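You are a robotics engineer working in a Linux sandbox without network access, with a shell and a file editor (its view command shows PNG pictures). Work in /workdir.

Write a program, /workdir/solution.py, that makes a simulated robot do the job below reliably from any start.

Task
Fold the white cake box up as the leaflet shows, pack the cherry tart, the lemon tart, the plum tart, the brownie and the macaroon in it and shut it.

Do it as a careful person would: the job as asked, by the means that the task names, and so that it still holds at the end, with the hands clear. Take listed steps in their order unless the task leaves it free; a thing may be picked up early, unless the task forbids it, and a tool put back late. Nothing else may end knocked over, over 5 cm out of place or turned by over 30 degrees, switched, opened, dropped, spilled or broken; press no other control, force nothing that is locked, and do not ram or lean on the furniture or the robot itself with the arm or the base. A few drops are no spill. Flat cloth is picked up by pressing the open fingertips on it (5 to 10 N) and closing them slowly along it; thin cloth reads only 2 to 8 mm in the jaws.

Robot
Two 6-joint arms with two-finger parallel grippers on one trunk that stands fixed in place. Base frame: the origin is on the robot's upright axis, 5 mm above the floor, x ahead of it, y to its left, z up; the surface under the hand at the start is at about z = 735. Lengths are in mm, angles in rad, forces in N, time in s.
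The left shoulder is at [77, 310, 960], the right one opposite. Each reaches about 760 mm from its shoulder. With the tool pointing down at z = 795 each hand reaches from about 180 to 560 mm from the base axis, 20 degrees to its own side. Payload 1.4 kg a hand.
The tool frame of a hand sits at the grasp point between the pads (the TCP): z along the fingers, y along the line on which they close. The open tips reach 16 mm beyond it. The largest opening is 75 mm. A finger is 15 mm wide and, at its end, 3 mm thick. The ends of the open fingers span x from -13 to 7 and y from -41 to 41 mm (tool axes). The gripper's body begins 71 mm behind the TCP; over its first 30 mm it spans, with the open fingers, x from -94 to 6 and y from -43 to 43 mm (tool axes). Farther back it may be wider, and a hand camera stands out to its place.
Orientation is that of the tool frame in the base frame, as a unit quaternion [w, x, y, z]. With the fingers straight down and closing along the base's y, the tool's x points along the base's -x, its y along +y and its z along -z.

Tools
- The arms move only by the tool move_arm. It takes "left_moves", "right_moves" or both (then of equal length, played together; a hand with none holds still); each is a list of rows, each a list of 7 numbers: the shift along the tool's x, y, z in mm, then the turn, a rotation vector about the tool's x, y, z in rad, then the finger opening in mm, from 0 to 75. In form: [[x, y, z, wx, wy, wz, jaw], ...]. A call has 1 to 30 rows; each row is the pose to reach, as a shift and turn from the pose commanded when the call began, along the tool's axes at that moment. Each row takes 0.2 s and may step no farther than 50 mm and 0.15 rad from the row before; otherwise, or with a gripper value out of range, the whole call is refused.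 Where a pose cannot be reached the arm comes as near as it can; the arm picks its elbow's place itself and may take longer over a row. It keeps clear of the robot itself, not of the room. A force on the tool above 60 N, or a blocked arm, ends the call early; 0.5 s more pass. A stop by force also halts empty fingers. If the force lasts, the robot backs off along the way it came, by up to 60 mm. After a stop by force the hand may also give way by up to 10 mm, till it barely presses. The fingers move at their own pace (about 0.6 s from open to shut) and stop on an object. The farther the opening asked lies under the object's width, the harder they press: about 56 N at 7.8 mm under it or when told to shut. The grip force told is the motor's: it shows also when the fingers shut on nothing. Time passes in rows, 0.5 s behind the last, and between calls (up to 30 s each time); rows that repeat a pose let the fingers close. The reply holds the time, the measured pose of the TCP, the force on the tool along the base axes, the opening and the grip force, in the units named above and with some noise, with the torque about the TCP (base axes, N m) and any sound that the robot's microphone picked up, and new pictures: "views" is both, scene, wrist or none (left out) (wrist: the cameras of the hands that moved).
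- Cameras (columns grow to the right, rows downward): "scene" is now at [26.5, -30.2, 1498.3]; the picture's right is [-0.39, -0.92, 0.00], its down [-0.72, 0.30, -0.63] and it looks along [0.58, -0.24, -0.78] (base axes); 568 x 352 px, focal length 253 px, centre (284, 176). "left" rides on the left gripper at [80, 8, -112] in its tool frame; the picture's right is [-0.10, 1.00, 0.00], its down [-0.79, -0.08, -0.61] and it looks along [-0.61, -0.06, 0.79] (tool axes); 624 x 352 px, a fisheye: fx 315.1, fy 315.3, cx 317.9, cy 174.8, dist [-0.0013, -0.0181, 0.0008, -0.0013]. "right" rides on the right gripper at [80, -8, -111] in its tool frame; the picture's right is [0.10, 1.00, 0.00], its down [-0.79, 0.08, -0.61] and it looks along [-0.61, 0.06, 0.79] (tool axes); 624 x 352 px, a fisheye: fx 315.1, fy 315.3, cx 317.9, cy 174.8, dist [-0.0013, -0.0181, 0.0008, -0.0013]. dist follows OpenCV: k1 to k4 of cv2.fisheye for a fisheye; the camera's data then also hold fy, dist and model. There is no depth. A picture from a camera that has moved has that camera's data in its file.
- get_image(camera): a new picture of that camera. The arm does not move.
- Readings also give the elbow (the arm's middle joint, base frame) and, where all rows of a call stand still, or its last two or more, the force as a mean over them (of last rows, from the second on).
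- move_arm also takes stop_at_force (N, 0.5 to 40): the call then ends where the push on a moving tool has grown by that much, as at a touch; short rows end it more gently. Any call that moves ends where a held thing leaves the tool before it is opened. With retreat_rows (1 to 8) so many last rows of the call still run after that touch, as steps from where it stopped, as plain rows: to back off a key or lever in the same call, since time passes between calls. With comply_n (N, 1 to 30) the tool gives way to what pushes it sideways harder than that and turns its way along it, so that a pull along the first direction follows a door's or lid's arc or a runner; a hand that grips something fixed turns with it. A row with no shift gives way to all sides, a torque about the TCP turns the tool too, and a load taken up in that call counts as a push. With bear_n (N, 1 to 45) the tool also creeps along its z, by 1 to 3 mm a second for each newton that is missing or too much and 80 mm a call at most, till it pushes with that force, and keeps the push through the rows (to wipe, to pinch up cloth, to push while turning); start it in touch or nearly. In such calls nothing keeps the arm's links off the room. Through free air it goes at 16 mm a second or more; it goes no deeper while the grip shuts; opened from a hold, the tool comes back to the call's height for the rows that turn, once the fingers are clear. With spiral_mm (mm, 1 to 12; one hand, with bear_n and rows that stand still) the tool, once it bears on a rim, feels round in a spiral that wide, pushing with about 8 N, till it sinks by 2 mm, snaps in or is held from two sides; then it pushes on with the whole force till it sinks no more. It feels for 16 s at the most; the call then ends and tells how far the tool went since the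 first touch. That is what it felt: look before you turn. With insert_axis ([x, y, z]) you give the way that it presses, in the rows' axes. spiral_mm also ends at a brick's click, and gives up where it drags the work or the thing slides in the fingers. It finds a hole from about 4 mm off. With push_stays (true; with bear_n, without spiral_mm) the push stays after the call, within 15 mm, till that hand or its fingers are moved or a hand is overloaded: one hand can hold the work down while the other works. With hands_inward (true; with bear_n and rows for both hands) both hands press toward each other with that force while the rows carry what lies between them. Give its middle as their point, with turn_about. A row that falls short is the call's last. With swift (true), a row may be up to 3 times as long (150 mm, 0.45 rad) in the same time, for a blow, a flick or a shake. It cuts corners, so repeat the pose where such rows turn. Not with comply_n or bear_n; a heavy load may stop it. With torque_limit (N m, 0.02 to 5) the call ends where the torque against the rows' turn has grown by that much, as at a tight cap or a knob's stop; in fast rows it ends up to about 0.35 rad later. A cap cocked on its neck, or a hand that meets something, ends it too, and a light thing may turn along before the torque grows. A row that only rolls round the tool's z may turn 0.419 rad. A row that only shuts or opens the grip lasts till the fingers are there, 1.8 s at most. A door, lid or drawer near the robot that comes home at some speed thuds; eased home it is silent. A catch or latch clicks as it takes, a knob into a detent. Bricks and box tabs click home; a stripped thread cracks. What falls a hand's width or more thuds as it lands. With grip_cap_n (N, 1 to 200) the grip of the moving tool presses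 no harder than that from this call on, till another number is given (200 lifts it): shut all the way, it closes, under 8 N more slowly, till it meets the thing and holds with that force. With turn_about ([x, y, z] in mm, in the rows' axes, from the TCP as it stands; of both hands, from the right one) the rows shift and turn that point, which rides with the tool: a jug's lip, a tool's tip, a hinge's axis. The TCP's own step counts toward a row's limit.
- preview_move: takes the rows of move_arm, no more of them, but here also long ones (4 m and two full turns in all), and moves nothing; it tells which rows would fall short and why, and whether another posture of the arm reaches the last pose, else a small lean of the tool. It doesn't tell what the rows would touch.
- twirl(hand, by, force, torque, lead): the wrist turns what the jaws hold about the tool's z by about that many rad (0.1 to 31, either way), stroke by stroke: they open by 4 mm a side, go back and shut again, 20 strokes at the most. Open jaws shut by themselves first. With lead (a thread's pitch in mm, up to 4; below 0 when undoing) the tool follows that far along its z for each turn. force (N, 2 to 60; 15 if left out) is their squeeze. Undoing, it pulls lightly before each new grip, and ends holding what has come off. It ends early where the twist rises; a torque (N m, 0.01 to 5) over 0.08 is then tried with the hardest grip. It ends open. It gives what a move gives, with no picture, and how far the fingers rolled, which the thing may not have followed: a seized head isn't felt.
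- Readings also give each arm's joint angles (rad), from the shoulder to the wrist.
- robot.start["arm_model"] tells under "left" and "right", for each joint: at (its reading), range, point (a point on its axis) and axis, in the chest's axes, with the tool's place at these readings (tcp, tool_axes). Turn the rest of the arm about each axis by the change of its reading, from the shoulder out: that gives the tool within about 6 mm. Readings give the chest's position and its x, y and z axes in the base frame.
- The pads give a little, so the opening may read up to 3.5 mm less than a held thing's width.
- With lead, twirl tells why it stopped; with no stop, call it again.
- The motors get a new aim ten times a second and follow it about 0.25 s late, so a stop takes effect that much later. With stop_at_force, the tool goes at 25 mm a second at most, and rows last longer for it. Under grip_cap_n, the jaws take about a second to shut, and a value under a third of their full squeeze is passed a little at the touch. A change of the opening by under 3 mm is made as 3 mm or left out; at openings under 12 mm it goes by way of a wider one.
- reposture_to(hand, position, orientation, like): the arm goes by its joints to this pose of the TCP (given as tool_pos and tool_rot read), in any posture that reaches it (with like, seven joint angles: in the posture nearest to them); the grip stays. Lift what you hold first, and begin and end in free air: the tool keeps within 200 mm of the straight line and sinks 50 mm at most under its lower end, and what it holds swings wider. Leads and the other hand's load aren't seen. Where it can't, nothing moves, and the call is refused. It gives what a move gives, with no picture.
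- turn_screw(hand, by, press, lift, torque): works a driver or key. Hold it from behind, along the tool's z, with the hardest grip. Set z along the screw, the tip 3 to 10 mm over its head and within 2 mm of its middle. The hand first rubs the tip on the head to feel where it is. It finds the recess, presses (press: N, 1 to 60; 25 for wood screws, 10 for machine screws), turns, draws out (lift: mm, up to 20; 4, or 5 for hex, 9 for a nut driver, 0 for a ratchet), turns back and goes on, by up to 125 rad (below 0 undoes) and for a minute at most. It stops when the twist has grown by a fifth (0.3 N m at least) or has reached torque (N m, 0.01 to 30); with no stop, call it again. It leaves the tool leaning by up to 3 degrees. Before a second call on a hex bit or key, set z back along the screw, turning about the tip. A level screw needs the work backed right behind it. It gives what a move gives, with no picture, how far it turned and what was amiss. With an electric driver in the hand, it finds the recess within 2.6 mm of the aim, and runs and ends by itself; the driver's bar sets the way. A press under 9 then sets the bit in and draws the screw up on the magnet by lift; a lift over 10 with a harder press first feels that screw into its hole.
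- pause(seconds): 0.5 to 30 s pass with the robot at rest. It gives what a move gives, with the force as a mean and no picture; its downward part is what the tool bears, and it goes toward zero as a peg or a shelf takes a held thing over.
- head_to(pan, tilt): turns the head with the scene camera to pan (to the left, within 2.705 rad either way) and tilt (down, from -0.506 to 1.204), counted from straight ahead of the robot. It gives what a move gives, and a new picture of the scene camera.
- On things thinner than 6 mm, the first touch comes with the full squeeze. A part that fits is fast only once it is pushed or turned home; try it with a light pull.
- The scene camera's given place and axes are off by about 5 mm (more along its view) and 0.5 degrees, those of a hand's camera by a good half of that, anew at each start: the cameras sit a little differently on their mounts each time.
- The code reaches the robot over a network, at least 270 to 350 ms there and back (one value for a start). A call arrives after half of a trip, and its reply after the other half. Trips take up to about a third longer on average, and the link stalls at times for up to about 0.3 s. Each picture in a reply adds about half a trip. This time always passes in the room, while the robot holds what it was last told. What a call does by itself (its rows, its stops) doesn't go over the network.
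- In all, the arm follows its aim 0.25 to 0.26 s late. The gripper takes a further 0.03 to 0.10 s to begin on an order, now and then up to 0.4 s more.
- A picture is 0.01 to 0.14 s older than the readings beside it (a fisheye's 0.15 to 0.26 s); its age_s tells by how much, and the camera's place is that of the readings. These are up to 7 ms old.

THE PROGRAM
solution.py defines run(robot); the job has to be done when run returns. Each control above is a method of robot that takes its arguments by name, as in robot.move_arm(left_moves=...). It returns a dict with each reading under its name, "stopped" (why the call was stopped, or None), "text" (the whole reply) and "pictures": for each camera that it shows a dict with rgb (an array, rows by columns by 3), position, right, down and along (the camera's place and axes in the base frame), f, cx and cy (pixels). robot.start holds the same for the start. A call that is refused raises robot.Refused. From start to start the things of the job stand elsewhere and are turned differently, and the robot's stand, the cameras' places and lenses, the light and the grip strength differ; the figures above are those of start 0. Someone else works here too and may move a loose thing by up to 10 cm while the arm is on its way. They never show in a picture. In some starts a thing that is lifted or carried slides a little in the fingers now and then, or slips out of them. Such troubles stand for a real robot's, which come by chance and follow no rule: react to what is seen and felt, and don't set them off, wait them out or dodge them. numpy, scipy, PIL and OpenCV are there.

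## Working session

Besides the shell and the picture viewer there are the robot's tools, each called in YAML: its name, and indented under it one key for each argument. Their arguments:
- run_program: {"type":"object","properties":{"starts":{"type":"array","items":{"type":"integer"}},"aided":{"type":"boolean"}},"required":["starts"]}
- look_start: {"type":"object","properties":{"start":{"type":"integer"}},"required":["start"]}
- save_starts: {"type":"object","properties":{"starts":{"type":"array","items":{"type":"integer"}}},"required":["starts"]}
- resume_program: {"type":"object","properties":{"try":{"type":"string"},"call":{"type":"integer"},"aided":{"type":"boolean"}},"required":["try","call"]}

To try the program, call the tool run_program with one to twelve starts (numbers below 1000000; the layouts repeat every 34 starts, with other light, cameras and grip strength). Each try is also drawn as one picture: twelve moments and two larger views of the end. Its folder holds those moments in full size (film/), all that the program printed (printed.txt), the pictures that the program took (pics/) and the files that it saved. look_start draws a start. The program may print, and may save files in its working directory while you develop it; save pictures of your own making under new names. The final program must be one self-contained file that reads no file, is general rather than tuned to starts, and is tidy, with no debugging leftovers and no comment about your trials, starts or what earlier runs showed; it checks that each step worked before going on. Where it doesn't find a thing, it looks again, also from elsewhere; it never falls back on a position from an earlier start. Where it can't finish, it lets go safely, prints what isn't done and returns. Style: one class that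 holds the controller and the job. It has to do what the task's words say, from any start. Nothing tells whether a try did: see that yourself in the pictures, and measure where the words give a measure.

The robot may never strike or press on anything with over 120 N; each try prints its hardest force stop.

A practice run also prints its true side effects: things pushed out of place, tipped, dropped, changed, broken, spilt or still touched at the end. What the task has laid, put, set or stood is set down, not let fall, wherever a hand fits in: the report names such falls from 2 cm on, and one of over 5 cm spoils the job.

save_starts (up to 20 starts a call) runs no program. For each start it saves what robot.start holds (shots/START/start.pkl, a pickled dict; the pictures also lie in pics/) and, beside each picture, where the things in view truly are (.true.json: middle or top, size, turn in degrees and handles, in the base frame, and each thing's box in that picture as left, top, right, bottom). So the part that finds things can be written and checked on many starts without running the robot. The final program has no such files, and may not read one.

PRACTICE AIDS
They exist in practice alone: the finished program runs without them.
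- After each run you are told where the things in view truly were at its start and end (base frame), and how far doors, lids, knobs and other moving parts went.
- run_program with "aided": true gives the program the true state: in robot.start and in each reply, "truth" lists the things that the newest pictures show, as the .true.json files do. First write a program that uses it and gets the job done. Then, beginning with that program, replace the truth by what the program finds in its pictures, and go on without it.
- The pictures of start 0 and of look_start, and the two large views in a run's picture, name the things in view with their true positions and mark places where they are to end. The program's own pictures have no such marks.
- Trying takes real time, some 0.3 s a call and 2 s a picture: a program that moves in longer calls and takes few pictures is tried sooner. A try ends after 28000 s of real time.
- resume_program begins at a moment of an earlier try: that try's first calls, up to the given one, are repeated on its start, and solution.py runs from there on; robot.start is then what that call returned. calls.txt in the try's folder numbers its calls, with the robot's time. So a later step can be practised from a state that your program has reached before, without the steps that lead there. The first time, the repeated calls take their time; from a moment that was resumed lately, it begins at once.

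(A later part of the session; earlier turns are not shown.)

```bash
cd /workdir; cat dev/p1_arm.py
```

```text
class CakeBoxPacker:
    def __init__(self, robot):
        self.robot = robot
        self.reading = dict(robot.start)
        self.chest = np.array([0, 0, robot.start['chest position'][2]])
        self.mount = {hand: np.zeros(3) for hand in HANDS}
        self.x = np.zeros(35 + len(NAMES))
        offsets = [.015, .025, .025, .035, .035, .05]
        self.P = np.diag(np.r_[[300, 300, 12, .001, .001, 2], offsets, SLACK_SD, offsets, SLACK_SD,
                               [5, 5, 7, .009, .009, .009], [.01] * (len(NAMES) - 1)] ** 2)
        self.x[[*PLACE, 2]] = *WORKPLACE, 740.
        self.aim, self.goal = {}, {}
        for hand in HANDS:
            self.aim[hand], self.goal[hand] = self.joints(hand), Way(self.tool(hand), 75.)
        self.rims = self.rim_points()
        self.skin = self.skin_points()
        self.hulls = [ConvexHull(part).equations for part in [FINGER] + BODY]
        self.scenery = {}
        self.table = self.free = np.full(GRID.shape[:2], 100, np.float32)
        self.calibrated, self.adrift = set(), set()
        self.board = np.zeros(GRID.shape[:2], bool)
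        self.white, self.loose, self.packed = {}, {}, {}
        self.clicks = self.failures = 0
        self.slippery = False

    # ------------------------------------------------------------------ kinematics

    def forward(self, hand, q):
        """The tool's pose at these joint angles, the Jacobian, and a point on each joint's axis."""
        R, t = np.eye(3), self.chest
        points, axes = np.empty((6, 3)), np.empty((6, 3))
        for i in range(6):
            points[i], axes[i] = R @ AXIS_POINTS[i] + t, R @ AXES[i]
            R = R @ rotation(AXES[i] * q[i])
            t = points[i] - R @ AXIS_POINTS[i]
        mirror = MIRROR[hand]
        tool = mirror @ pose(R, t) @ TOOL @ mirror
        points, axes = apply(mirror, points), apply(mirror, axes) * mirror[1, 1]
        return tool, np.vstack([np.cross(axes, tool[:3, 3] - points).T, axes.T]), points

    def solve(self, hand, target, leeway=0.):
        """The joint readings that truly put the tool at the target; None if there are none."""
        M = MIRROR[hand] @ nudged(target, -self.x[SLACK[hand]]) @ MIRROR[hand] @ inverse(TOOL)
        wrist = apply(M, AXIS_POINTS[5]) - self.chest - AXIS_POINTS[0]
        swing = np.arctan2(wrist[1], wrist[0])
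        R = rotation(-swing * UP) @ M[:3, :3]
        pitch, bend, roll = np.arctan2(R[0, 1], R[2, 1]), np.arccos(np.clip(R[1, 1], -1, 1)), np.arctan2(R[1, 0], -R[1, 2])
        pitch = (pitch + np.pi / 2) % (2 * np.pi) - np.pi / 2
        out, up = np.hypot(*wrist[:2]) - 20 - 74 * np.sin(pitch), wrist[2] - 74 * np.cos(pitch)
        upper, fore, kink = 264., np.hypot(60, 245), np.arctan2(60, 245)
        cosine = (out ** 2 + up ** 2 - upper ** 2 - fore ** 2) / (2 * upper * fore)
        if abs(cosine) > 1:
            return None
        elbow = np.arccos(cosine)
        shoulder = np.arctan2(out, up) - np.arctan2(fore * np.sin(elbow), upper + fore * cosine)
        q = np.array([swing, shoulder, elbow + kink, pitch - shoulder - elbow - kink, bend, roll]) - self.x[OFFSETS[hand]]
        return q if np.all((q > SPAN[0] - leeway) & (q < SPAN[1] + leeway)) else None

    def joints(self, hand):
        return np.delete(self.reading[hand + '_joint angles'], 2)

    def read_tool(self, hand):
        return pose(self.forward(hand, self.joints(hand))[0][:3, :3], self.reading[hand + '_tool_pos'])

    def tool(self, hand, x=None):
        """Where the tool truly is, as far as the filter knows."""
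        x = self.x if x is None else x
        q = self.joints(hand)
        bent = gap(self.forward(hand, q)[0], self.forward(hand, q + x[OFFSETS[hand]])[0])
        return nudged(nudged(self.read_tool(hand), bent), x[SLACK[hand]])

    # ------------------------------------------------------------------ motion

    def call(self, name, **arguments):
        before = {hand: self.read_tool(hand) for hand in HANDS}
        reply = getattr(self.robot, name)(**arguments)
        self.reading.update(reply)
        self.clicks += sum(line.count('click') for line in reply['text'].splitlines() if line.startswith('heard'))
        for hand in HANDS:
            moved = gap(before[hand], self.read_tool(hand))
            keep = np.exp(-np.linalg.norm(moved[:3]) / 200 - np.linalg.norm(moved[3:]))
            part = SLACK[hand]
            self.x[part] *= keep
            self.P[part] *= keep
            self.P[:, part] *= keep
            self.P[part, part] += np.diag((1 - keep ** 2) * SLACK_SD ** 2)
        return reply

    def rows(self, hand, ways, speed):
        """Waypoints cut into steps of one row each."""
        rows, here = [], self.goal[hand]
        for way in ways:
            way = way._replace(jaw=here.jaw if way.jaw is None else way.jaw)
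            twist, stride = gap(here.pose, way.pose), .2 * (way.speed or speed)
            count = int(np.ceil(max(np.linalg.norm(twist[:3]) / min(stride, 40), np.abs(way.push - here.push)[:3].max() / 8,
                                    np.linalg.norm(twist[3:]) / min(.12, stride / 120), 1)))
            rows += [Way(nudged(here.pose, twist * share), way.jaw, here.push + (way.push - here.push) * share)
                     for share in np.arange(1, count + 1) / count]
            here = way
        return rows

    def give(self, hand, q, push):
        """How far the soft joints give under a push."""
        return push @ self.forward(hand, q)[1] / STIFFNESS if push.any() else np.zeros(6)

    def sprung(self, hand, q, push):
        """The command under which the joints rest at q and exert the push, or as much of it as they may."""
        give = self.give(hand, q, push)
        return q + give * MOST_GIVE / max(MOST_GIVE, *np.abs(give))

    def aims(self, hand, rows):
        """The joint angles to command for the rows, each joint led by its friction."""
        aims, at, lead = [], self.joints(hand), 0.
        for row in rows:
            q = self.solve(hand, row.pose, leeway=.1)
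            if q is None:
                raise Trouble(f'the {hand} arm cannot reach a pose')
            want = np.clip((q - at) / .003, -1, 1)
            lead = np.where(np.abs(want) > .1, want, .6 * lead)
            at = np.clip(at, q + (lead - 1) * JOINT_LAG, q + (lead + 1) * JOINT_LAG)
            aims.append(self.sprung(hand, q, row.push) + lead * JOINT_LAG)
        return np.clip(aims, SPAN[0] + .004, SPAN[1] - .004)

    def move(self, speed=200., hold=0, views=None, grip=None, slips=4, **ways):
        """Takes one or both hands through their waypoints, and holds the last for some rows.

        The robot stops when the card slides out of a grip; the move is then taken up again, so many times at most.
        """
        rows = {hand: self.rows(hand, way, speed) for hand, way in ways.items()}
        count = max(map(len, rows.values())) + hold
        rows = {hand: own + own[-1:] * (count - len(own)) for hand, own in rows.items()}
        aims = {hand: np.vstack([self.aim[hand], self.aims(hand, own)]) for hand, own in rows.items()}
        poses = {hand: [self.forward(hand, q)[0] for q in own] for hand, own in aims.items()}
        places = [0.]
        for k in range(count):
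            size = np.max([np.linalg.norm(gap(own[k], own[k + 1]).reshape(2, 3), axis=1) / [48, .144] for own in poses.values()])
            places += list(np.linspace(k, k + 1, int(size) + 2)[1:])
        for first in range(1, len(places), 30):
            part = places[first:first + 30]
            arguments = {'views': views} if views and part[-1] == count else {}
            if grip:
                arguments['grip_cap_n'] = grip
            sent = {hand: np.transpose([np.interp(part, range(count + 1), own) for own in aims[hand].T]) for hand in rows}
            for hand in rows:
                back = inverse(self.forward(hand, self.aim[hand])[0])
                moves = [back @ self.forward(hand, q)[0] for q in sent[hand]]
                arguments[hand + '_moves'] = [[*map(float, M[:3, 3]), *map(float, rotvec(M[:3, :3])),
                                               float(rows[hand][int(np.ceil(place)) - 1].jaw)] for M, place in zip(moves, part)]
            reply = self.call('move_arm', **arguments)
            for hand in rows:
                self.aim[hand], self.goal[hand] = sent[hand][-1], rows[hand][int(np.ceil(part[-1])) - 1]
            if reply['stopped'] or 'out of reach' in reply['text']:
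                rest = {hand: [way] for hand, way in self.goal.items() if way.push.any()}
                for hand in HANDS if reply['stopped'] else rows:
                    self.aim[hand], self.goal[hand] = self.joints(hand), Way(self.tool(hand), self.goal[hand].jaw)
                    self.adrift.add(hand)
                slip = re.search(r'row (\d+).*left the tool', reply['stopped'] or '')
                if not (slip and slips):
                    raise Trouble(f"a move ended early ({reply['stopped'] or 'out of reach'})")
                done = min(int(part[int(slip[1]) - 1]), count - 1)
                return self.move(speed, 0, views, grip, slips - 1, **rest | {hand: own[done:] for hand, own in rows.items()})
        return reply

    # ------------------------------------------------------------------ keeping clear

    @staticmethod
    def skin_points():
        """Points all over the flat blank, for each panel."""
        skin = {}
        for name, (_, _, _, outline) in PANELS.items():
            low, high = np.min(outline, 0) + .5, np.max(outline, 0) - .5
            grid = np.stack(np.meshgrid(*(np.linspace(a, b, int((b - a) / 11) + 2) for a, b in zip(low, high))), -1)
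            grid = grid.reshape(-1, 2)[inside(outline, grid.reshape(-1, 2))]
            skin[name] = np.c_[grid, np.full(len(grid), CARD / 2)]
        return skin

    def box_points(self, x=None):
        box = self.box(x)
        return np.vstack([apply(box @ M, self.skin[name]) for name, M in self.panel_poses(x).items()])

    def arm_points(self, hand, way=None):
        """Points all over a hand and points along its arm's links: as they are now, or at a waypoint."""
        q = self.joints(hand) if way is None else self.solve(hand, way.pose, leeway=.1)
        tool, _, joints = self.forward(hand, q + self.x[OFFSETS[hand]])
        finger = FILLED[0] + [0, (way or self.goal[hand]).jaw / 2, 0]
        return (apply(tool, np.vstack([finger, finger * [1, -1, 1], *FILLED[1:]])),
                np.linspace(joints[1:4], joints[2:5], 6).reshape(-1, 3))

    def off_trunk(self, hand, way):
        """How far from the trunk the hand is commanded at a waypoint."""
        q = self.solve(hand, way.pose, leeway=.1)
        if q is None:
            return -1000.
        x, y, z = (apply(self.forward(hand, self.sprung(hand, q, way.push))[0], np.vstack(self.hand_parts(way.jaw))) - self.chest).T
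        return np.max([x - 178, np.minimum(z + 50, x - 110), np.abs(y) - 470], 0).min()

    def clearance(self, hand, way, points, other=None):
        """How far a hand and its arm stay from the points, the trunk and the other arm (at a waypoint, if given)."""
        to_trunk = self.off_trunk(hand, way)
        if to_trunk < -100:
            return to_trunk
        other_parts, other_links = self.arm_points(OTHER[hand], other)
        local = apply(inverse(way.pose), np.vstack([points, other_parts]))
        local = local[np.abs(local - [0, 0, -87]).max(1) < 170]
        finger = np.c_[local[:, 0], np.abs(local[:, 1]) - way.jaw / 2, local[:, 2]]
        room = [(own @ hull[:, :3].T + hull[:, 3]).max(1).min(initial=60)
                for own, hull in zip([finger] + [local] * len(BODY), self.hulls)]
        parts, links = self.arm_points(hand, way)
        high = points[points[:, 2] > links[:, 2].min() - 110]
        room += [cdist(links, high).min(initial=110) - 50, cdist(links, other_links).min() - 100,
                 cdist(links, other_parts).min() - 55, cdist(parts, other_links).min() - 55]
        return min(to_trunk, *room)

    def ease(self, hand, way):
        """How far a waypoint lies inside the arm's reach, roughly in mm."""
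        q = self.solve(hand, way.pose)
        if q is None:
            return -1000.
        both = np.array([q, self.sprung(hand, q, way.push)])
        to_stretch = 516 * (1 - np.cos((both[:, 2].min() - .24) / 2))
        to_stops = np.minimum(both - SPAN[0], SPAN[1] - both) - [.03, .03, .03, .03, .08, .03]
        return min(1.5 * (to_stretch - 2), 300 * to_stops.min(), 23 + 130 * (MOST_GIVE - np.abs(self.give(hand, q, way.push)).max()))

    def room(self, hand, ways, points, other=None):
        """The least ease and clearance along waypoints, and table under the fingertips where they press down.

        The other hand is taken to be parked, or at the waypoint given.
        """
        least = 1000.
        for way in ways:
            least = min(least, self.ease(hand, way))
            if way.push[2] < -10:
                tips = apply(way.pose, TIP + np.outer([-.5, .5], [0, way.jaw, 0]))
                least = min(least, sample(self.table, cells(tips)[None]).min())
            if least < 0:
                return least
        for way in ways:
            least = min(least, self.clearance(hand, way, points, other or PARKED[OTHER[hand]]))
            if least < 0:
                break
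        return least

    def roomiest(self, options, room):
        """The first option with ample room (a later one after failures), else the one with the most: its room and itself."""
        best, ample = (-1000., None), 0
        for option in options:
            own = room(option)
            if own > min(best[0], AMPLE):
                best = (own, option)
            ample += own > AMPLE
            if ample > self.failures:
                break
        return best

    def obstacles(self, box=True):
        points = np.vstack([np.zeros((0, 3)), *self.scenery.values(), *([self.box_points(), self.contents()] if box else [])])
        return points[points[:, 2] > self.x[2] + 6]

    def lifted(self, hand, M, height):
        """The pose raised, and drawn in towards the shoulder as far as its reach needs."""
        inward = unit((SHOULDER[hand] - M[:3, 3]) * [1, 1, 0])
        for shift in (0, 1, -1, 2, -2, 3, 4, 6):
            raised = pose(p=height * (UP + shift * inward / 8)) @ M
            if not height or self.ease(hand, Way(raised)) > 0:
                return raised
        return None

    def route(self, hand, target, jaw):
        """Waypoints up, across and down to the target that keep as clear of everything as can be."""
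        here, points, routes = self.goal[hand], self.obstacles(), []
        for level in self.x[2] + np.array([45, 90, 140, 200, 260, 320]):
            ends = [self.lifted(hand, M, max(0., level - M[2, 3])) for M in (here.pose, target)]
            a, b = (None if M is None else self.solve(hand, M, leeway=.1) for M in ends)
            if a is None or b is None:
                continue
            across = [Way(nudged(self.forward(hand, q + self.x[OFFSETS[hand]])[0], self.x[SLACK[hand]]), jaw)
                      for q in np.linspace(a, b, int(np.abs(b - a).max() / .08) + 2)]
            lowest = min(apply(way.pose, np.vstack(self.hand_parts(jaw)))[:, 2].min() for way in across) - self.x[2]
            room = min(lowest, *(self.clearance(hand, way, points) for way in across))
            routes.append((room, [Way(ends[0], here.jaw), *across[1:], Way(target, jaw, speed=120)]))
            if room > 18:
                break
        room, ways = max(routes, key=lambda route: route[0], default=(-1, None))
        if room < 0:
            raise Trouble(f'there is no clear way for the {hand} hand')
        return ways

    def travel(self, hand, target, jaw=None, **options):
        jaw = self.goal[hand].jaw if jaw is None else jaw
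        return self.move(**{hand: self.route(hand, target, jaw)}, **options)

    def park(self, *hands):
        """Takes hands out of the way. After a stop, which shifts an arm's command, that is set anew."""
        for hand in hands:
            if np.abs(gap(self.goal[hand].pose, PARKED[hand].pose)).max() > .01:
                self.travel(hand, PARKED[hand].pose, 75., grip=200)
            if hand in self.adrift:
                tool = self.forward(hand, self.aim[hand])[0]
                self.call('reposture_to', hand=hand, position=tool[:3, 3].tolist(), like=np.insert(self.aim[hand], 2, 0).tolist(),
                          orientation=np.roll(Rotation.from_matrix(tool[:3, :3]).as_quat(), 1).tolist())
                self.adrift.remove(hand)

    @staticmethod
    def downward(hand, point, roll=0., lean=0.):
        """Axes of a hand over a point: its camera turned by roll from the shoulder's side, its fingers leaning away."""
        out = unit((point - SHOULDER[hand]) * [1, 1, 0])
        across = np.cross(UP, out)
        return about(across, -lean) @ about(UP, roll) @ np.array([-out, across, -UP]).T

    def vantage(self, hand, point, distance, rolls=(0, 40, -40, 80, -80)):
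        """A clear pose from which the hand's camera sees the point, just above the fingertips."""
        points = self.obstacles()
        for lean in (0, 15, -15, 30, 45, 58):
            for roll in rolls:
                R = self.downward(hand, point, roll, lean)
                M = pose(R, point - R @ ([80, 0, -112] + distance * unit([-.52, 0, 1])))
                if self.room(hand, [Way(M, 75.)], points) > 12:
                    return M
        raise Trouble(f'the {hand} camera cannot be brought to look at a place')
```

```bash
cd /workdir; cat dev/dbg.py dev/mk.sh dev/part.sh dev/e_part.py dev/p8_job.py; cat dev/nt.sh dev/tips.py
```

```text
import pickle, time, sys, copy, traceback
np.set_printoptions(precision=1,suppress=True,linewidth=220)
TN={'right front ear':'fearR','left front ear':'fearL','right back ear':'bearR','left back ear':'bearL','right side':'sideR','left side':'sideL','front wall':'front','wall top':'top','inner wall':'inner','back wall':'back','lid':'lid','lid flap':'flap','right lid wing':'wingR','left lid wing':'wingL'}
def FAKE(s): return type(s.robot).__name__=='Fake'
def short(c):
    if isinstance(c,Stance): return f'{c.hand[0]}{c.flip:+d}/{c.along:.0f}/{c.pitch}'
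    if callable(c): return c.__name__[:5]
    if isinstance(c,(tuple,list)): return '('+' '.join(map(short,c))+')'
    return f'{c:.0f}' if isinstance(c,float) else str(c)
class Dev(CakeBoxPacker):
    def __init__(s,robot):
        s.log=[]; s.truth={}; s.tt={}; s.ncall=0; s.lines=[]; s.left=None
        super().__init__(robot)
        if 'STATE' in globals():
            import base64,zlib; st=pickle.loads(zlib.decompress(base64.b64decode(STATE))); s.__dict__.update(st); s.goal={h:Way(*g) for h,g in s.goal.items()}; s.reading.update(robot.start if not FAKE(s) else {})
        s.rims=s.rim_points(s.clicks>1); s.note(robot.start); s.log.append(('start',robot.start,None))
    def say(s,*a):
        s.lines.append(f'{s.ncall:3d} '+' '.join(map(str,a)))
    def state(s):
        d={k:copy.deepcopy(v) if k not in('table','free','scenery','board') else v for k,v in s.__dict__.items() if k not in('robot','log','rims','skin','hulls','goal','reading','lines')}
        d['goal']={h:tuple(g) for h,g in s.goal.items()}; d['reading']={k:v for k,v in s.reading.items() if k not in('pictures','truth','text')}; return d
    def note(s,r):
        for t in r.get('truth',[]):
            n=t['name'].replace('white cake box ',''); n=TN.get(n,n); s.truth[n]=t; s.tt[n]=s.ncall
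    def call(s,name,**a):
        pre=s.state(); r=super().call(name,**a); s.ncall+=1; s.note(r)
        stack=[f.name for f in traceback.extract_stack()[:-1] if f.name not in('move','call','travel','<lambda>')]
        s.log.append((name,r,dict(pre=pre,n=s.ncall,args=a,tag='/'.join(stack[-3:]))))
        for l in r['text'].split('\n'):
            if ('reach' in l or 'heard' in l) and not r['stopped']: s.say('!!',l[:150],stack[-1])
        if r['stopped']: s.say('!!',r['stopped'][:75],stack[-1])
        return r
    def errors(s):
        b=s.truth.get('white cake box'); out=''
        if s.tt.get('white cake box')==s.ncall:
            e=s.x[:3]+[0,0,1.5]-b['centre']; y=np.degrees(wrapped(s.x[5]-np.radians(b['yaw'])))
            if abs(e).max()>4.5 or abs(y)>1.5 or b['tilt']: out+=f" ERR box{e} {y:.1f} t{b['tilt']}"
        for n in NAMES[1:]:
            if s.tt.get(n)==s.ncall and abs(s.truth[n]['now']-s.angle(n))>(5 if n not in('top','inner') else 8): out+=f" ERR {n} {s.angle(n):.0f}/{s.truth[n]['now']:.0f}"
        return out
    def see(s,reply,*changed,**kw):
        if FAKE(s):
            if s.angle('inner')>70: s.clicks=2
            if changed==('back','lid'): s.loosen(back=(88,1),lid=(93,1))
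            if changed==('lid','flap') and s.angle('lid')>70: s.loosen(flap=(90,1))
            return np.ones((2,len(NAMES)))*30
        s.log[-1][2]['see']=(s.x.copy(),s.P.copy(),changed,dict(s.mount)); was=s.x[PLACE]
        t=super().see(reply,*changed,**kw); d=s.x[PLACE]-was; d[2]=np.degrees(d[2]); e=s.errors(); q=t[0].sum()/t[1].sum()
        if changed or e or q<.72 or abs(d).max()>5: s.say('  see',f'{q:.2f}',*(f'{n}={s.angle(n):.0f}' for n in changed),f'moved {d}' if abs(d).max()>3 else '',e)
        return t
    def bend(s,name,st,*a):
        r=super().bend(name,st,*a); s.say(f"  bend {name} plan {r[0]:.0f} jaw {s.goal[st.hand].jaw:.0f} w {s.reading[st.hand+'_gripper_width']:.0f} g {s.reading[st.hand+'_grasp_force']}"); return r
    def prise(s,name,st,*a):
        r=super().prise(name,st,*a); s.say(f"  bend {name} plan {r[0]:.0f} lift {s.reading[st.hand+'_gripper_width']:.0f} {s.reading[st.hand+'_grasp_force']}"); return r
    def unbend(s,h,*a):
        d=np.linalg.norm(gap(s.tool(h),s.goal[h].pose)[:2]); d>15 and s.say(f'  drift {d:.0f}'); return super().unbend(h,*a)
    def level_on(s,h,make,axis):
        n=len(s.log); t=super().level_on(h,make,axis); s.say(f'  level {t:.1f} P{-make(0).push[2]:.0f}',','.join(f"{10*axis@r[h+'_moment']:.0f}" for _,r,_ in s.log[n:])); return t
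    def find_fingertips(s,h,p):
        ok=super().find_fingertips(h,p); s.say('  tips',h,ok,s.mount[h]); return ok
    def make_room(s,steps):
        s.left=len(steps); t=time.process_time(); c=super().make_room(steps); s.say(steps[0].what.upper(),short(c),f'room {steps[0].plan()[0]:.0f} cpu {time.process_time()-t:.0f}'); return c
    def slide(s,target):
        s.say('SLIDE',s.x[PLACE]*[1,1,57.3],'->',target*[1,1,57.3]); super().slide(target)
    def drag(s,step):
        a=s.x[PLACE]; super().drag(step); s.say('DRAG',a*[1,1,57.3],'->',s.x[PLACE]*[1,1,57.3])
    def slide_grip(s,path):
        g,p=super().slide_grip(path); len(path)>2 and s.say('  grip',short(g),len(p),'of',len(path)); return g,p
    def failed(s,step,t):
        s.say('FAIL',str(t)[:110],[f'{f.name}:{f.lineno}' for f in traceback.extract_tb(t.__traceback__)][1:]); s.let_go()
    def note_pastry(s,kind,place):
        super().note_pastry(kind,place); t=s.truth.get(kind)
        if t and s.tt[kind]==s.ncall and not FAKE(s) and s.ncall>8:
            e=place-[*t['centre'][:2],t['foot_top_z'][0],t['yaw']]; e[3]=(e[3]+45)%90-45 if kind=='brownie' else 0
            if abs(e[:3]).max()>18 or traceback.extract_stack()[-2].name=='find_near': s.say('  ',kind,'in' if kind in s.packed else 'at',place[:2].round(),'err',e.round(),'tilt',t['tilt'])
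    def find_near(s,hand,reply,kind,place):
        if FAKE(s): return s.note_pastry(kind,place)
        super().find_near(hand,reply,kind,place)
    def find_pastries(s,view):
        if not(FAKE(s) and s.ncall>4): super().find_pastries(view)
    def survey(s):
        if 'STATE' not in globals(): super().survey()
    def steps(s): return super().steps()[-(s.left or 99):]
    def overlay(s,name,pic,x=None,k=2):
        x=s.x if x is None else x; mask=s.hidden(name,pic)
        im=cv2.resize(pic['rgb'],None,fx=k,fy=k,interpolation=cv2.INTER_CUBIC)
        cs,_=cv2.findContours(cv2.resize(mask.astype(np.uint8),None,fx=k,fy=k),cv2.RETR_LIST,cv2.CHAIN_APPROX_NONE); cv2.drawContours(im,cs,-1,(0,0,255),1)
        idx,P,uv,n,w=s.view_of_rims(name,pic,mask,x)
        if len(idx):
            way,st=s.edges_near(s.whiteness(pic),mask,uv,n,3)
            for p,g in zip(uv,(st>.2)&(abs(way)<1.5)): cv2.circle(im,tuple(int(v) for v in (p+.5)*k),1,(0,255,0) if g else (255,0,0),-1)
        return im
    def save(s):
        open('notes.txt','w').write('\n'.join(s.lines)+'\n')
        if not FAKE(s): s.log.append(('end',{},dict(pre=s.state(),n=s.ncall+1))); pickle.dump(s.log,open('log.pkl','wb'))
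def run(robot):
    s=getattr(robot,'Dev',Dev)(robot) if type(robot).__name__=='Fake' else Dev(robot)
    try: exp(s)
    except Exception as e: s.say('EXC',repr(e),[f'{f.name}:{f.lineno}' for f in traceback.extract_tb(e.__traceback__)][2:])
    s.say('END t',round(s.reading['t']),'cpu',round(time.process_time())); s.save(); return s
WATCH=('front','top','inner','fearR','fearL','sideR','sideL')
def rep(s,h,cr,*names):
    if FAKE(s) or not s.truth: return
    F=inverse(s.crease(cr)); T=F@s.tool(h); r=s.reading; w=r[h+'_gripper_width']; j=w/2+1.2
    s.say(sorted(apply(T,TIP+[[0,j,0],[0,-j,0]])[:,1:].round().astype(int).tolist()),round(np.degrees(np.arctan2(T[1,2],-T[2,2]))),'F',(F[:3,:3]@r[h+'_ft_force']).round(),'w',w,'g',r[h+'_grasp_force'],[round(s.truth[k]['now']) if s.tt.get(k)==s.ncall else '-' for k in names],s.truth['white cake box']['centre'],s.truth['white cake box']['tilt'],tab(s) if 'inner' in names else '')
def tab(s):
    a=np.radians(np.cumsum([s.truth[k]['now'] for k in WATCH[:3]])); L=np.array([41.2,6.8,41.7]); return f'tab {-86.5-L@np.cos(a):.1f}/{1.5+L@np.sin(a):.1f}'
#!/bin/bash
# mk.sh [expfile] [run folder, call number to resume after]
cd /workdir; cat dev/p[0-9]*_*.py dev/dbg.py > dev/lib.py; cat dev/lib.py ${1:-dev/exp.py} > solution.py
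if [ -n "$2" ]; then python3 - "$2" "$3" >> solution.py <<'P'
import sys,pickle,base64,zlib
L=pickle.load(open(sys.argv[1]+'/log.pkl','rb')); e=[e for _,_,e in L if e and e['n']==int(sys.argv[2])+1][0]
print('STATE=%r'%base64.b64encode(zlib.compress(pickle.dumps(e['pre']))))
P
fi
python3 -c "import solution"
#!/bin/bash
# part.sh RUN_START CALL 'from step' 'to step'
cd /workdir; (cat dev/e_part.py; echo "FROM,TO='$3','$4'") > /tmp/e_part.py; dev/mk.sh /tmp/e_part.py runs/${1%_*}_start${1#*_} $2
def exp(s):
    steps=CakeBoxPacker.steps(s); names=[t.what for t in steps]
    a=[i for i,n in enumerate(names) if FROM in n][0]; b=[i for i,n in enumerate(names) if TO in n][0]
    for i in range(a,b+1):
        try: steps[i].do(s.make_room(steps[i:]))
        except Trouble as t: s.failed(steps[i],t); break

    # ------------------------------------------------------------------ the job

    def steps(self):
        def flap(what, name):
            return Step(what, [name], partial(self.flap_stance, name), partial(self.fold_flap, name))

        def ear(what, name):
            return Step(f'fold the {what} ear in', [PANELS[name][0], name], partial(self.ear_stances, name), partial(self.fold_ear, name))

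        def side(what, pick):
            return Step(what, ['sideR', 'sideL'], partial(self.side_stance, pick), lambda choice: self.fold_flap(*choice))

        return [side('fold one side up', max), side('fold the other side up', min),
                ear('right back', 'bearR'), ear('left back', 'bearL'), ear('right front', 'fearR'), ear('left front', 'fearL'),
                flap('crease the top of the front wall', 'top'), flap('fold the front wall up', 'front'),
                Step('roll the inner wall over and lock its tabs', ['front', 'inner'], self.roll_stances, self.double_wall),
                flap('fold the right wing in', 'wingR'), flap('fold the left wing in', 'wingL'), flap('fold the flap in', 'flap'),
                Step('fold the back wall up', ['back'], self.raise_stances, self.raise_back),
                Step('bring the box to where it can be shut', [], self.shut_stances, lambda _: None),
                *(Step(f'pack the {kind}', [], partial(self.pack_stances, kind), partial(self.pack, kind)) for kind in PASTRIES),
                Step('shut the lid', ['back', 'lid', 'flap'], self.shut_stances, self.shut)]

    def let_go(self):
        """Takes both hands off the work and parks them. Returns those that could not be parked."""
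        hands = sorted(HANDS, key=lambda each: np.linalg.norm(self.goal[each].push[:3]))
        for hand in hands * 3:
            if hand in hands:
                with suppress(Trouble, self.robot.Refused):
                    self.lift_off(hand)
                    hands.remove(hand)
        return hands

    def look_again(self, creases):
        """Finds how the box is after a failure: from the head while no arm hides it, then from one hand after the other."""
        with suppress(Trouble):
            self.see(self.call('get_image', camera='scene'), *creases)
        for hand in sorted(self.calibrated or ['right'], reverse=self.failures % 2):
            with suppress(Trouble):
                return self.see(self.travel(hand, self.vantage(hand, self.x[:3], 290), 75., hold=2, views='both'), *creases)
            self.park(hand)
        raise Trouble('the box is not seen as it should be')

    def attempt(self, steps):
        """Does the first of the steps, with further tries if it fails. Tells whether it is done."""
        for self.failures in range(4):
            try:
                if self.failures:
                    self.look_again(steps[0].creases)
                steps[0].do(self.make_room(steps))
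                return True
            except (Trouble, self.robot.Refused) as trouble:
                self.failed(steps[0], trouble)
        return False

    def failed(self, step, trouble):
        print(f'A try to {step.what} failed: {trouble}.')
        self.let_go()

    def work(self):
        try:
            self.survey()
        except (Trouble, self.robot.Refused) as trouble:
            print(f'Nothing is done: {trouble}.')
        else:
            steps = self.steps()
            while steps and self.attempt(steps):
                steps.pop(0)
            print(f'Not done: {", ".join(step.what for step in steps)}.' if steps else 'The box is folded, packed and shut.')
        for hand in self.let_go():
            print(f'The {hand} hand could not be parked.')
#!/bin/bash
# compact notes: nt.sh RUN_START [from] [to]
r=${1%_*}; n=${1#*_}
sed -E 's/ ?ERR top [0-9\/]+ ERR inner [0-9\/]+//; s/ ?ERR box\[[^]]*\] -?[0-9.]+ t0//; s/  +/ /g; s/\[ /[/g' /workdir/runs/${r}_start$n/notes.txt | grep -vE '^ ?[0-9]+ see 0\.(7[2-9]|[89][0-9]) *$' | awk -v a=${2:-0} -v b=${3:-9999} '$1>=a && $1<=b' | cut -c1-${W:-170}
"""tips.py RUN hand crease from to: fingertips (out, up, along) from a crease after each call"""
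import sys; sys.path.insert(0,'/workdir/dev')
from ov import *
run,h,cr,a,b=sys.argv[1:6]; L=load(runs(run.replace('_','_start'))[0])
for n in range(int(a),int(b)+1):
    s,r,e=at(L,n)
    if h+'_moves' not in e['args'] and not r.get('truth'): continue
    F=S.inverse(s.crease(cr)); T=F@s.tool(h); G=F@s.goal[h].pose; w=r[h+'_gripper_width']; j=w/2+1.2; g=s.goal[h].jaw/2+1.2
    f=lambda T,j: sorted(S.apply(T,S.TIP+[[0,j,0],[0,-j,0]])[:,1:].round().astype(int).tolist())
    tl=lambda T: round(np.degrees(np.arctan2(T[1,2],-T[2,2])))
    print(n,e['tag'].split('/')[-1],f(T,j),tl(T),'goal',f(G,g),tl(G),'F',(F[:3,:3]@r[h+'_ft_force']).round(),'w',w,'g',r[h+'_grasp_force'],{k:round(s.truth[k]['now']) for k in sys.argv[6:] if s.tt.get(k)==n} or '')
```

```bash
cd /workdir; for r in 124_3 124_19; do echo == $r; dev/nt.sh $r | awk '/ROLL THE/{p=1} /WING/{p=0} p' | head -48; done
```

```text
== 124_3
126 ROLL THE INNER WALL OVER AND LOCK ITS TABS (r+1/50/12 l+1/-45/24) room 11 cpu 30
129 bend front plan 84 jaw 52 w 53 g 0.1
130 see 0.73 top=65 ERR fearL 93/87
131 [[-43, 37], [2, -6]] -42 F [3. 8. 20.] w 59.8 g 1.3 [91, 79, 11, 116, 110, 87, 87] [460.0, -245.0, 733.0] 0 tab -37.1/42.6
132 [[-43, 36], [2, -6]] -42 F [2. 7. 20.] w 59.2 g 0.1 [91, 82, 10, 116, 110, 88, 88] [460.0, -245.0, 733.0] 0 tab -37.2/41.6
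133 [[-21, -8], [3, -16]] -17 F [1. 3. 31.] w 23.5 g 4.1 [88, 96, 61, 90, 90, 90, 90] [460.0, -244.0, 733.0] 0 tab -63.9/4.0
134 [[-23, 7], [1, -1]] -18 F [-2. 4. 11.] w 23.5 g 4.5 [88, 96, 61, 90, 90, 90, 90] [460.0, -244.0, 733.0] 0 tab -63.8/4.0
136 [[-7, 9], [5, 9]] -1 F [3. -4. -1.] w 9.9 g 53.1 [90, 70, 108, 90, 90, 88, 88] [459.0, -243.0, 734.0] 0 tab -78.7/3.4
137 [[-6, 5], [5, 5]] 1 F [-3. 4. 4.] w 8.5 g 48.1 [91, 72, 108, 90, 90, 88, 88] [459.0, -242.0, 733.0] 0 tab -80.2/3.0
138 [[-6, 5], [6, 5]] 2 F [-3. 4. 4.] w 9.5 g 5.5 [90, 74, 107, 90, 90, 88, 88] [459.0, -241.0, 733.0] 0 tab -80.2/2.9
139 [[-5, 3], [7, 3]] 2 F [-2. 1. 8.] w 9.5 g 5.2 [90, 74, 106, 90, 90, 88, 88] [459.0, -241.0, 733.0] 0 tab -80.2/2.9
140 FAIL the box does not look as it should ['double_wall:1408', 'squeeze_home:1378', 'see:2071', 'see:885']
141 !! heard: click, click park
149 FAIL the box is not seen as it should be ['look_again:1994']
156 FAIL the box is not seen as it should be ['look_again:1994']
163 FAIL the box is not seen as it should be ['look_again:1994']
163 END t 755 cpu 129
== 124_19
130 ROLL THE INNER WALL OVER AND LOCK ITS TABS (r+1/50/12 l+1/-45/24) room 13 cpu 28
131 see 0.84 moved [3.6 0.4 -0.2] 
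133 bend front plan 84 jaw 52 w 54 g 0.1
134 see 0.91 top=68 moved [-3.7 0.9 -0.6] 
135 [[-43, 38], [1, -5]] -45 F [3. 6. 20.] w 58.9 g 0.0 [89, 87, 4, 99, 102, 88, 88] [474.0, -194.0, 745.0] 0 tab -38.5/42.9
136 [[-44, 39], [0, -4]] -45 F [1. 4. 18.] w 59.0 g 0.1 [78, 96, 5, 89, 89, 89, 89] [471.0, -203.0, 745.0] 0 tab -46.5/43.3
137 [[-25, -2], [0, -10]] -19 F [0. 8. 30.] w 24.2 g 9.4 [88, 98, 58, 90, 90, 90, 90] [467.0, -199.0, 745.0] 0 tab -63.3/4.1
138 [[-30, 10], [-6, 1]] -20 F [0. 2. 9.] w 23.8 g 7.9 [88, 98, 59, 90, 90, 90, 90] [467.0, -200.0, 745.0] 0 tab -63.4/4.1
140 [[-13, 15], [-1, 15]] -3 F [5. -4. -0.] w 9.9 g 51.2 [90, 71, 107, 90, 90, 89, 89] [472.0, -195.0, 746.0] 1 tab -78.1/3.4
141 [[-11, 13], [0, 13]] -1 F [-2. 1. 7.] w 8.6 g 42.6 [90, 72, 108, 90, 90, 88, 88] [472.0, -194.0, 748.0] 1 tab -80.2/3.1
142 [[-10, 14], [1, 14]] 1 F [-2. 3. 3.] w 8.6 g 42.8 [90, 72, 108, 90, 90, 88, 88] [474.0, -191.0, 746.0] 0 tab -80.2/3.1
143 [[-9, 12], [2, 13]] 1 F [-1. 2. 10.] w 8.6 g 42.5 [90, 72, 108, 90, 90, 88, 88] [475.0, -191.0, 746.0] 0 tab -80.2/3.0
144 see 0.82 front=48 inner=26 moved [1.1 5.9 -0.9] ERR fearR 90/84 ERR fearL 90/84
144 [[-49, 69], [29, 69]] 1 F [8. -7. 0.] w 75.0 g 0.0 [51, 59, 58, 84, 84, 86, 86] [474.0, -184.0, 746.0] 0 tab -68.9/48.0
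144 FAIL the tabs did not click home ['double_wall:1412']
146 see 0.92 front=51 inner=24 
147 see 0.83 front=48 inner=31 ERR fearR 92/84
147 ROLL THE INNER WALL OVER AND LOCK ITS TABS (r+1/50/12 l+1/-45/24) room 13 cpu 1
148 see 0.91 ERR fearR 92/84
150 bend front plan 84 jaw 59 w 60 g 0.0
151 see 0.79 top=88 
152 [[-38, 38], [7, -3]] -41 F [1. 10. 25.] w 58.6 g 0.0 [84, 58, 56, 88, '-', 84, 84] [472.0, -183.0, 745.0] 0 tab -46.1/34.0
153 [[-38, 38], [7, -3]] -41 F [-0. 11. 23.] w 58.7 g 0.0 [76, 56, 56, 87, '-', 84, 84] [469.0, -188.0, 746.0] 0 tab -50.5/40.4
154 [[-13, -4], [11, -10]] -16 F [6. 1. 33.] w 21.6 g 5.0 [88, 82, 82, 89, '-', 88, 88] [464.0, -182.0, 745.0] 0 tab -68.7/3.9
155 [[-17, 8], [6, 1]] -17 F [-3. 5. 13.] w 21.3 g 2.7 [88, 83, 82, 89, '-', 88, 88] [465.0, -182.0, 746.0] 0 tab -68.7/3.9
157 [[-7, 8], [4, 8]] -1 F [-1. 1. -2.] w 8.6 g 58.0 [90, 73, 107, 90, '-', 88, 88] [473.0, -181.0, 748.0] 1 tab -80.2/3.0
158 [[-7, 7], [5, 7]] 1 F [6. -5. 2.] w 9.4 g 6.2 [90, 73, 107, 90, '-', 88, 88] [475.0, -181.0, 746.0] 0 tab -80.1/3.0
159 [[-7, 5], [4, 6]] 1 F [1. -1. 7.] w 9.4 g 6.1 [90, 74, 106, 90, '-', 88, 88] [474.0, -181.0, 745.0] 0 tab -80.1/2.9
160 FAIL the box does not look as it should ['double_wall:1408', 'squeeze_home:1378', 'see:2071', 'see:885']
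161 !! heard: click, click park
166 FAIL the box is not seen as it should be ['look_again:1994']
171 FAIL the box is not seen as it should be ['look_again:1994']
171 END t 806 cpu 135
```

```bash
cd /workdir; for r in 124_14 124_16 124_32 120_29 120_30; do echo == $r; dev/nt.sh $r | awk '/ROLL THE/{p=1} /WING/{p=0} p' | grep -E 'tab|heard|FAIL|!!' | tail -11; done
```

```text
== 124_14
126 [[-39, 42], [3, -4]] -49 F [5. 1. 15.] w 60.3 g 0.1 [89, 83, 4, 96, 110, 88, 86] [409.0, -209.0, 737.0] 0 tab -38.9/46.3
127 [[-40, 43], [2, -3]] -49 F [2. 1. 16.] w 60.5 g 0.0 [83, 88, 4, 90, 104, 88, 86] [406.0, -213.0, 737.0] 0 tab -43.2/46.7
128 [[-22, 0], [3, -9]] -19 F [0. 7. 33.] w 23.9 g 11.8 [88, 98, 59, 90, 90, 90, 90] [406.0, -213.0, 737.0] 0 tab -63.5/4.1
129 [[-27, 10], [-2, 1]] -19 F [0. 3. 12.] w 23.7 g 9.5 [88, 97, 60, 90, 90, 90, 90] [406.0, -213.0, 737.0] 0 tab -63.6/4.1
131 [[-7, 9], [4, 8]] -1 F [0. 0. -0.] w 8.8 g 43.3 [90, 73, 108, 90, 90, 89, 88] [416.0, -209.0, 742.0] 2 tab -80.2/3.0
132 [[-7, 6], [5, 6]] 1 F [-6. 5. 1.] w 9.4 g 5.5 [90, 76, 105, 90, 90, 88, 88] [417.0, -208.0, 737.0] 0 tab -80.1/2.7
133 [[-8, 5], [4, 5]] 1 F [1. -1. 10.] w 9.4 g 5.7 [90, 79, 101, 90, 90, 88, 88] [417.0, -208.0, 737.0] 0 tab -80.1/2.3
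134 !! heard: click, click squeeze_home
134 [[-23, 69], [54, 68]] 0 F [-2. 2. -1.] w 75.0 g 0.0 [89, 81, 98, 90, 90, 88, 88] [412.0, -229.0, 737.0] 0 tab -78.9/2.1
137 [[-7, 77], [-6, 77]] 0 F [-1. 1. -3.] w 74.5 g 0.0 [89, 88, 91, 90, '-', 89, 89] [412.0, -229.0, 737.0] 0 tab -79.0/1.3
== 124_16
129 !! stopped in row 14 (left hand): the force on the tool passed its limit at 60 level_inner_wall
129 FAIL a move ended early (stopped in row 14 (left hand): the force on the tool passed its limit at 60 N (the reading ['double_wall:1407', 'roll_down:1340', 'level_inne
142 [[-41, 42], [2, -2]] -46 F [-2. 6. 17.] w 59.8 g 0.0 [91, 80, 8, 114, 109, 87, 87] [452.0, -90.0, 750.0] 0 tab -37.1/44.5
143 [[-41, 42], [2, -2]] -45 F [-4. 7. 19.] w 59.5 g 0.0 [85, 88, 6, 105, 100, 88, 88] [453.0, -95.0, 750.0] 0 tab -41.5/43.9
144 [[-24, 2], [0, -6]] -19 F [-1. 7. 32.] w 22.8 g 10.1 [88, 93, 66, 89, 89, 89, 90] [453.0, -95.0, 750.0] 0 tab -64.8/4.0
145 [[-26, 13], [-3, 4]] -19 F [-5. 5. 12.] w 22.6 g 9.4 [88, 93, 66, 89, 89, 89, 89] [453.0, -95.0, 750.0] 0 tab -64.8/4.0
147 [[-7, 13], [4, 12]] -2 F [0. -1. -1.] w 8.9 g 57.9 [90, 75, 106, 90, 90, 89, 89] [444.0, -88.0, 757.0] 0 tab -80.2/2.8
148 !! heard: click, click squeeze_home
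148 [[-7, 7], [5, 7]] 1 F [-2. 3. 2.] w 9.4 g 6.0 [90, 80, 101, 90, 90, 88, 88] [441.0, -87.0, 751.0] 1 tab -80.2/2.2
149 [[-43, 67], [35, 68]] 1 F [-1. -0. -1.] w 74.9 g 0.0 [89, 80, 99, 90, 90, 88, 88] [441.0, -88.0, 750.0] 0 tab -79.0/2.2
151 [[-6, 80], [-6, 80]] -12 F [-2. 2. -2.] w 74.9 g 0.1 [89, 80, 98, 90, 90, 88, 88] [441.0, -88.0, 750.0] 0 tab -79.0/2.2
== 124_32
118 [[-42, 40], [3, -2]] -43 F [-1. 11. 20.] w 59.1 g 4.9 [92, 73, 16, 115, 116, 85, 86] [469.0, -223.0, 745.0] 0 tab -36.9/44.1
119 [[-42, 39], [2, -3]] -43 F [-0. 10. 21.] w 58.1 g 0.0 [91, 82, 10, 116, 117, 88, 88] [469.0, -223.0, 745.0] 0 tab -37.2/41.5
120 !! stopped in row 21 (left hand): the held thing left the tool; the commanded roll_down
121 [[-18, -5], [5, -12]] -16 F [1. 5. 35.] w 22.4 g 0.0 [88, 78, 84, 89, 89, 88, 88] [469.0, -224.0, 745.0] 0 tab -66.5/5.4
122 [[-23, 8], [0, 1]] -18 F [-2. 3. 14.] w 22.4 g 0.1 [88, 79, 82, 89, 89, 88, 88] [469.0, -224.0, 745.0] 0 tab -66.3/5.3
125 [[-11, 7], [0, 7]] -2 F [2. -3. 1.] w 8.6 g 48.4 [90, 72, 108, 90, 90, 88, 88] [466.0, -226.0, 747.0] 1 tab -80.3/3.1
126 !! heard: click, click squeeze_home
126 [[-10, 6], [2, 6]] 1 F [-4. 4. 4.] w 9.6 g 6.0 [90, 80, 101, 90, 90, 88, 88] [465.0, -223.0, 745.0] 0 tab -80.2/2.2
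127 [[-33, 51], [43, 55]] 3 F [5. -4. -0.] w 74.6 g 0.1 [89, 80, 99, 90, 90, 88, 88] [465.0, -224.0, 745.0] 0 tab -78.9/2.3
132 [[-8, 76], [-7, 76]] 0 F [-2. -1. -1.] w 74.9 g 0.0 [89, 88, 91, 90, '-', 89, 89] [465.0, -224.0, 745.0] 0 tab -79.0/1.3
== 120_29
128 [[-43, 39], [1, -4]] -44 F [0. 3. 16.] w 59.5 g 0.2 [87, 88, 5, 102, 109, 88, 88] [416.0, -182.0, 743.0] 0 tab -40.0/43.0
129 [[-43, 39], [1, -4]] -44 F [-0. 4. 19.] w 59.5 g 0.1 [91, 86, 3, 98, 105, 89, 88] [416.0, -184.0, 743.0] 0 tab -37.3/42.9
130 [[-25, -3], [2, -12]] -18 F [2. 5. 31.] w 25.2 g 21.1 [91, 98, 56, 92, 92, 91, 91] [416.0, -184.0, 743.0] 0 tab -61.4/4.1
131 [[-27, 8], [-2, -1]] -19 F [-1. 4. 11.] w 24.3 g 15.3 [89, 98, 57, 90, 90, 91, 91] [416.0, -184.0, 743.0] 0 tab -62.5/4.1
133 [[-6, 13], [5, 13]] -2 F [-1. 3. 0.] w 8.5 g 42.0 [90, 71, 110, 90, 90, 89, 88] [410.0, -180.0, 751.0] 2 tab -80.2/3.3
134 [[-6, 7], [5, 7]] 1 F [-4. 5. 2.] w 8.6 g 41.8 [90, 71, 109, 90, 90, 89, 88] [411.0, -179.0, 744.0] 0 tab -80.3/3.1
135 [[-6, 5], [5, 6]] 2 F [-1. 2. 9.] w 8.6 g 41.8 [90, 72, 108, 90, 90, 89, 88] [411.0, -179.0, 743.0] 0 tab -80.2/3.0
136 !! heard: click, click squeeze_home
136 [[-45, 68], [32, 68]] 0 F [4. -4. 1.] w 74.5 g 0.0 [89, 82, 97, 90, 90, 89, 88] [411.0, -179.0, 743.0] 0 tab -78.9/2.1
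139 [[-8, 77], [-7, 78]] 0 F [0. -1. -2.] w 75.0 g 0.1 [89, 90, 89, '-', '-', 89, 89] [411.0, -179.0, 743.0] 0 tab -79.0/1.1
== 120_30
117 [[-43, 40], [1, -3]] -45 F [-1. 5. 18.] w 59.1 g 0.1 [90, 82, 9, 112, 114, 87, 87] [418.0, -136.0, 738.0] 0 tab -38.1/43.1
118 !! stopped in row 21 (left hand): the held thing left the tool; the commanded roll_down
119 !! stopped in row 1 (left hand): the held thing left the tool; the commanded p roll_down
120 [[-19, -5], [5, -11]] -15 F [-1. 5. 32.] w 22.4 g 0.1 [88, 86, 76, 89, 89, 90, 90] [414.0, -137.0, 738.0] 0 tab -66.8/4.2
121 [[-23, 6], [1, -1]] -17 F [2. 0. 13.] w 22.6 g 0.6 [88, 86, 75, 89, 89, 89, 89] [414.0, -136.0, 738.0] 0 tab -66.2/4.5
124 [[-8, 7], [3, 7]] -2 F [2. -3. 0.] w 8.6 g 53.6 [90, 73, 107, 90, 90, 88, 88] [411.0, -134.0, 739.0] 1 tab -80.2/3.0
125 [[-7, 6], [5, 6]] 2 F [1. -1. 2.] w 9.5 g 5.4 [90, 75, 105, 90, 90, 88, 88] [412.0, -132.0, 738.0] 0 tab -80.2/2.8
126 [[-7, 4], [5, 5]] 2 F [2. -2. 9.] w 9.5 g 5.8 [90, 76, 104, 90, 90, 88, 88] [412.0, -132.0, 738.0] 0 tab -80.1/2.7
127 !! heard: click, click squeeze_home
127 [[-41, 64], [37, 66]] 1 F [-5. 9. -2.] w 74.7 g 0.1 [89, 81, 98, 90, 90, 88, 88] [412.0, -133.0, 738.0] 0 tab -78.9/2.2
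131 [[-7, 77], [-7, 78]] 0 F [1. 1. -1.] w 74.7 g 0.2 [89, 86, 94, 90, '-', 89, 89] [412.0, -133.0, 738.0] 0 tab -79.0/1.6
```

```bash
cd /workdir; grep -h 'ROLL THE' runs/12[04]_start*/notes.txt | cut -c1-90; cat > dev/e_x.py <<'E'
def exp(s):
    holder,roller=Stance('right',1,50,12),Stance('left',1,-45,24); hand='left'; R=lambda: rep(s,'left','front',*WATCH[:3])
    frame=s.crease('front'); _,level,roll=s.roll_ways(roller); stance=s.upright(roller)[1]; s.say(short(stance))
    up=lambda z,jaw: s.fingertip(frame,roller,(4,z),-17,jaw,(0,0),jaw/2+2.5)
    s.move(left=[up(0,23),up(16,23)],speed=40,hold=2); R()
    back=partial(s.astride,frame,holder,48,TILT)
    s.move(right=[*[back(75,press=PRESS)]*3,back(75,press=6),back(75,4),s.astride(frame,holder,95,TILT,75,65)],speed=80); R()
    s.loosen(**LOCKED); s.park('right')
    at=lambda h,t,j,p=0,out=-3.4: s.fingertip(frame,stance,(out,h),t,j,(0,-p))
    s.move(left=[at(19,-2,23,out=-9)],speed=70,hold=2); R()
    s.move(left=[at(19,-2,13,out=-5)],speed=70,hold=5,grip=200); R()
    for t in (2,6,10,14,18,14,10,6,2,-2):
        s.move(left=[at(19,t,13,max(t,0)/5,out=-5)],speed=10); R()
    s.move(left=[at(19,0,13)]*2+[at(19,0,50)]*5+[at(70,0,50)],speed=80,hold=2); R()
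E
dev/mk.sh dev/e_x.py runs/124_start3 133
```

```text
139 ROLL THE INNER WALL OVER AND LOCK ITS TABS (r+1/50/12 l+1/-45/24) room 13 cpu 22
155 ROLL THE INNER WALL OVER AND LOCK ITS TABS (r+1/50/12 l+1/-45/24) room 13 cpu 1
116 ROLL THE INNER WALL OVER AND LOCK ITS TABS (r+1/-50/12 l+1/45/0) room 11 cpu 1
126 ROLL THE INNER WALL OVER AND LOCK ITS TABS (r+1/50/0 l+1/-45/12) room 4 cpu 1
123 ROLL THE INNER WALL OVER AND LOCK ITS TABS (r+1/-50/12 l+1/45/0) room 11 cpu 1
111 ROLL THE INNER WALL OVER AND LOCK ITS TABS (r+1/-50/12 l+1/45/0) room 11 cpu 35
137 ROLL THE INNER WALL OVER AND LOCK ITS TABS (r+1/-50/12 l+1/45/0) room 11 cpu 1
121 ROLL THE INNER WALL OVER AND LOCK ITS TABS (r+1/50/12 l+1/-45/24) room 9 cpu 28
124 ROLL THE INNER WALL OVER AND LOCK ITS TABS (r+1/-50/22 l+1/45/0) room 14 cpu 1
137 ROLL THE INNER WALL OVER AND LOCK ITS TABS (r+1/-50/22 l+1/45/0) room 16 cpu 1
130 ROLL THE INNER WALL OVER AND LOCK ITS TABS (r+1/50/12 l+1/-45/24) room 13 cpu 28
147 ROLL THE INNER WALL OVER AND LOCK ITS TABS (r+1/50/12 l+1/-45/24) room 13 cpu 1
126 ROLL THE INNER WALL OVER AND LOCK ITS TABS (r+1/50/12 l+1/-45/24) room 11 cpu 30
113 ROLL THE INNER WALL OVER AND LOCK ITS TABS (r+1/50/12 l+1/-45/24) room 14 cpu 34
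```

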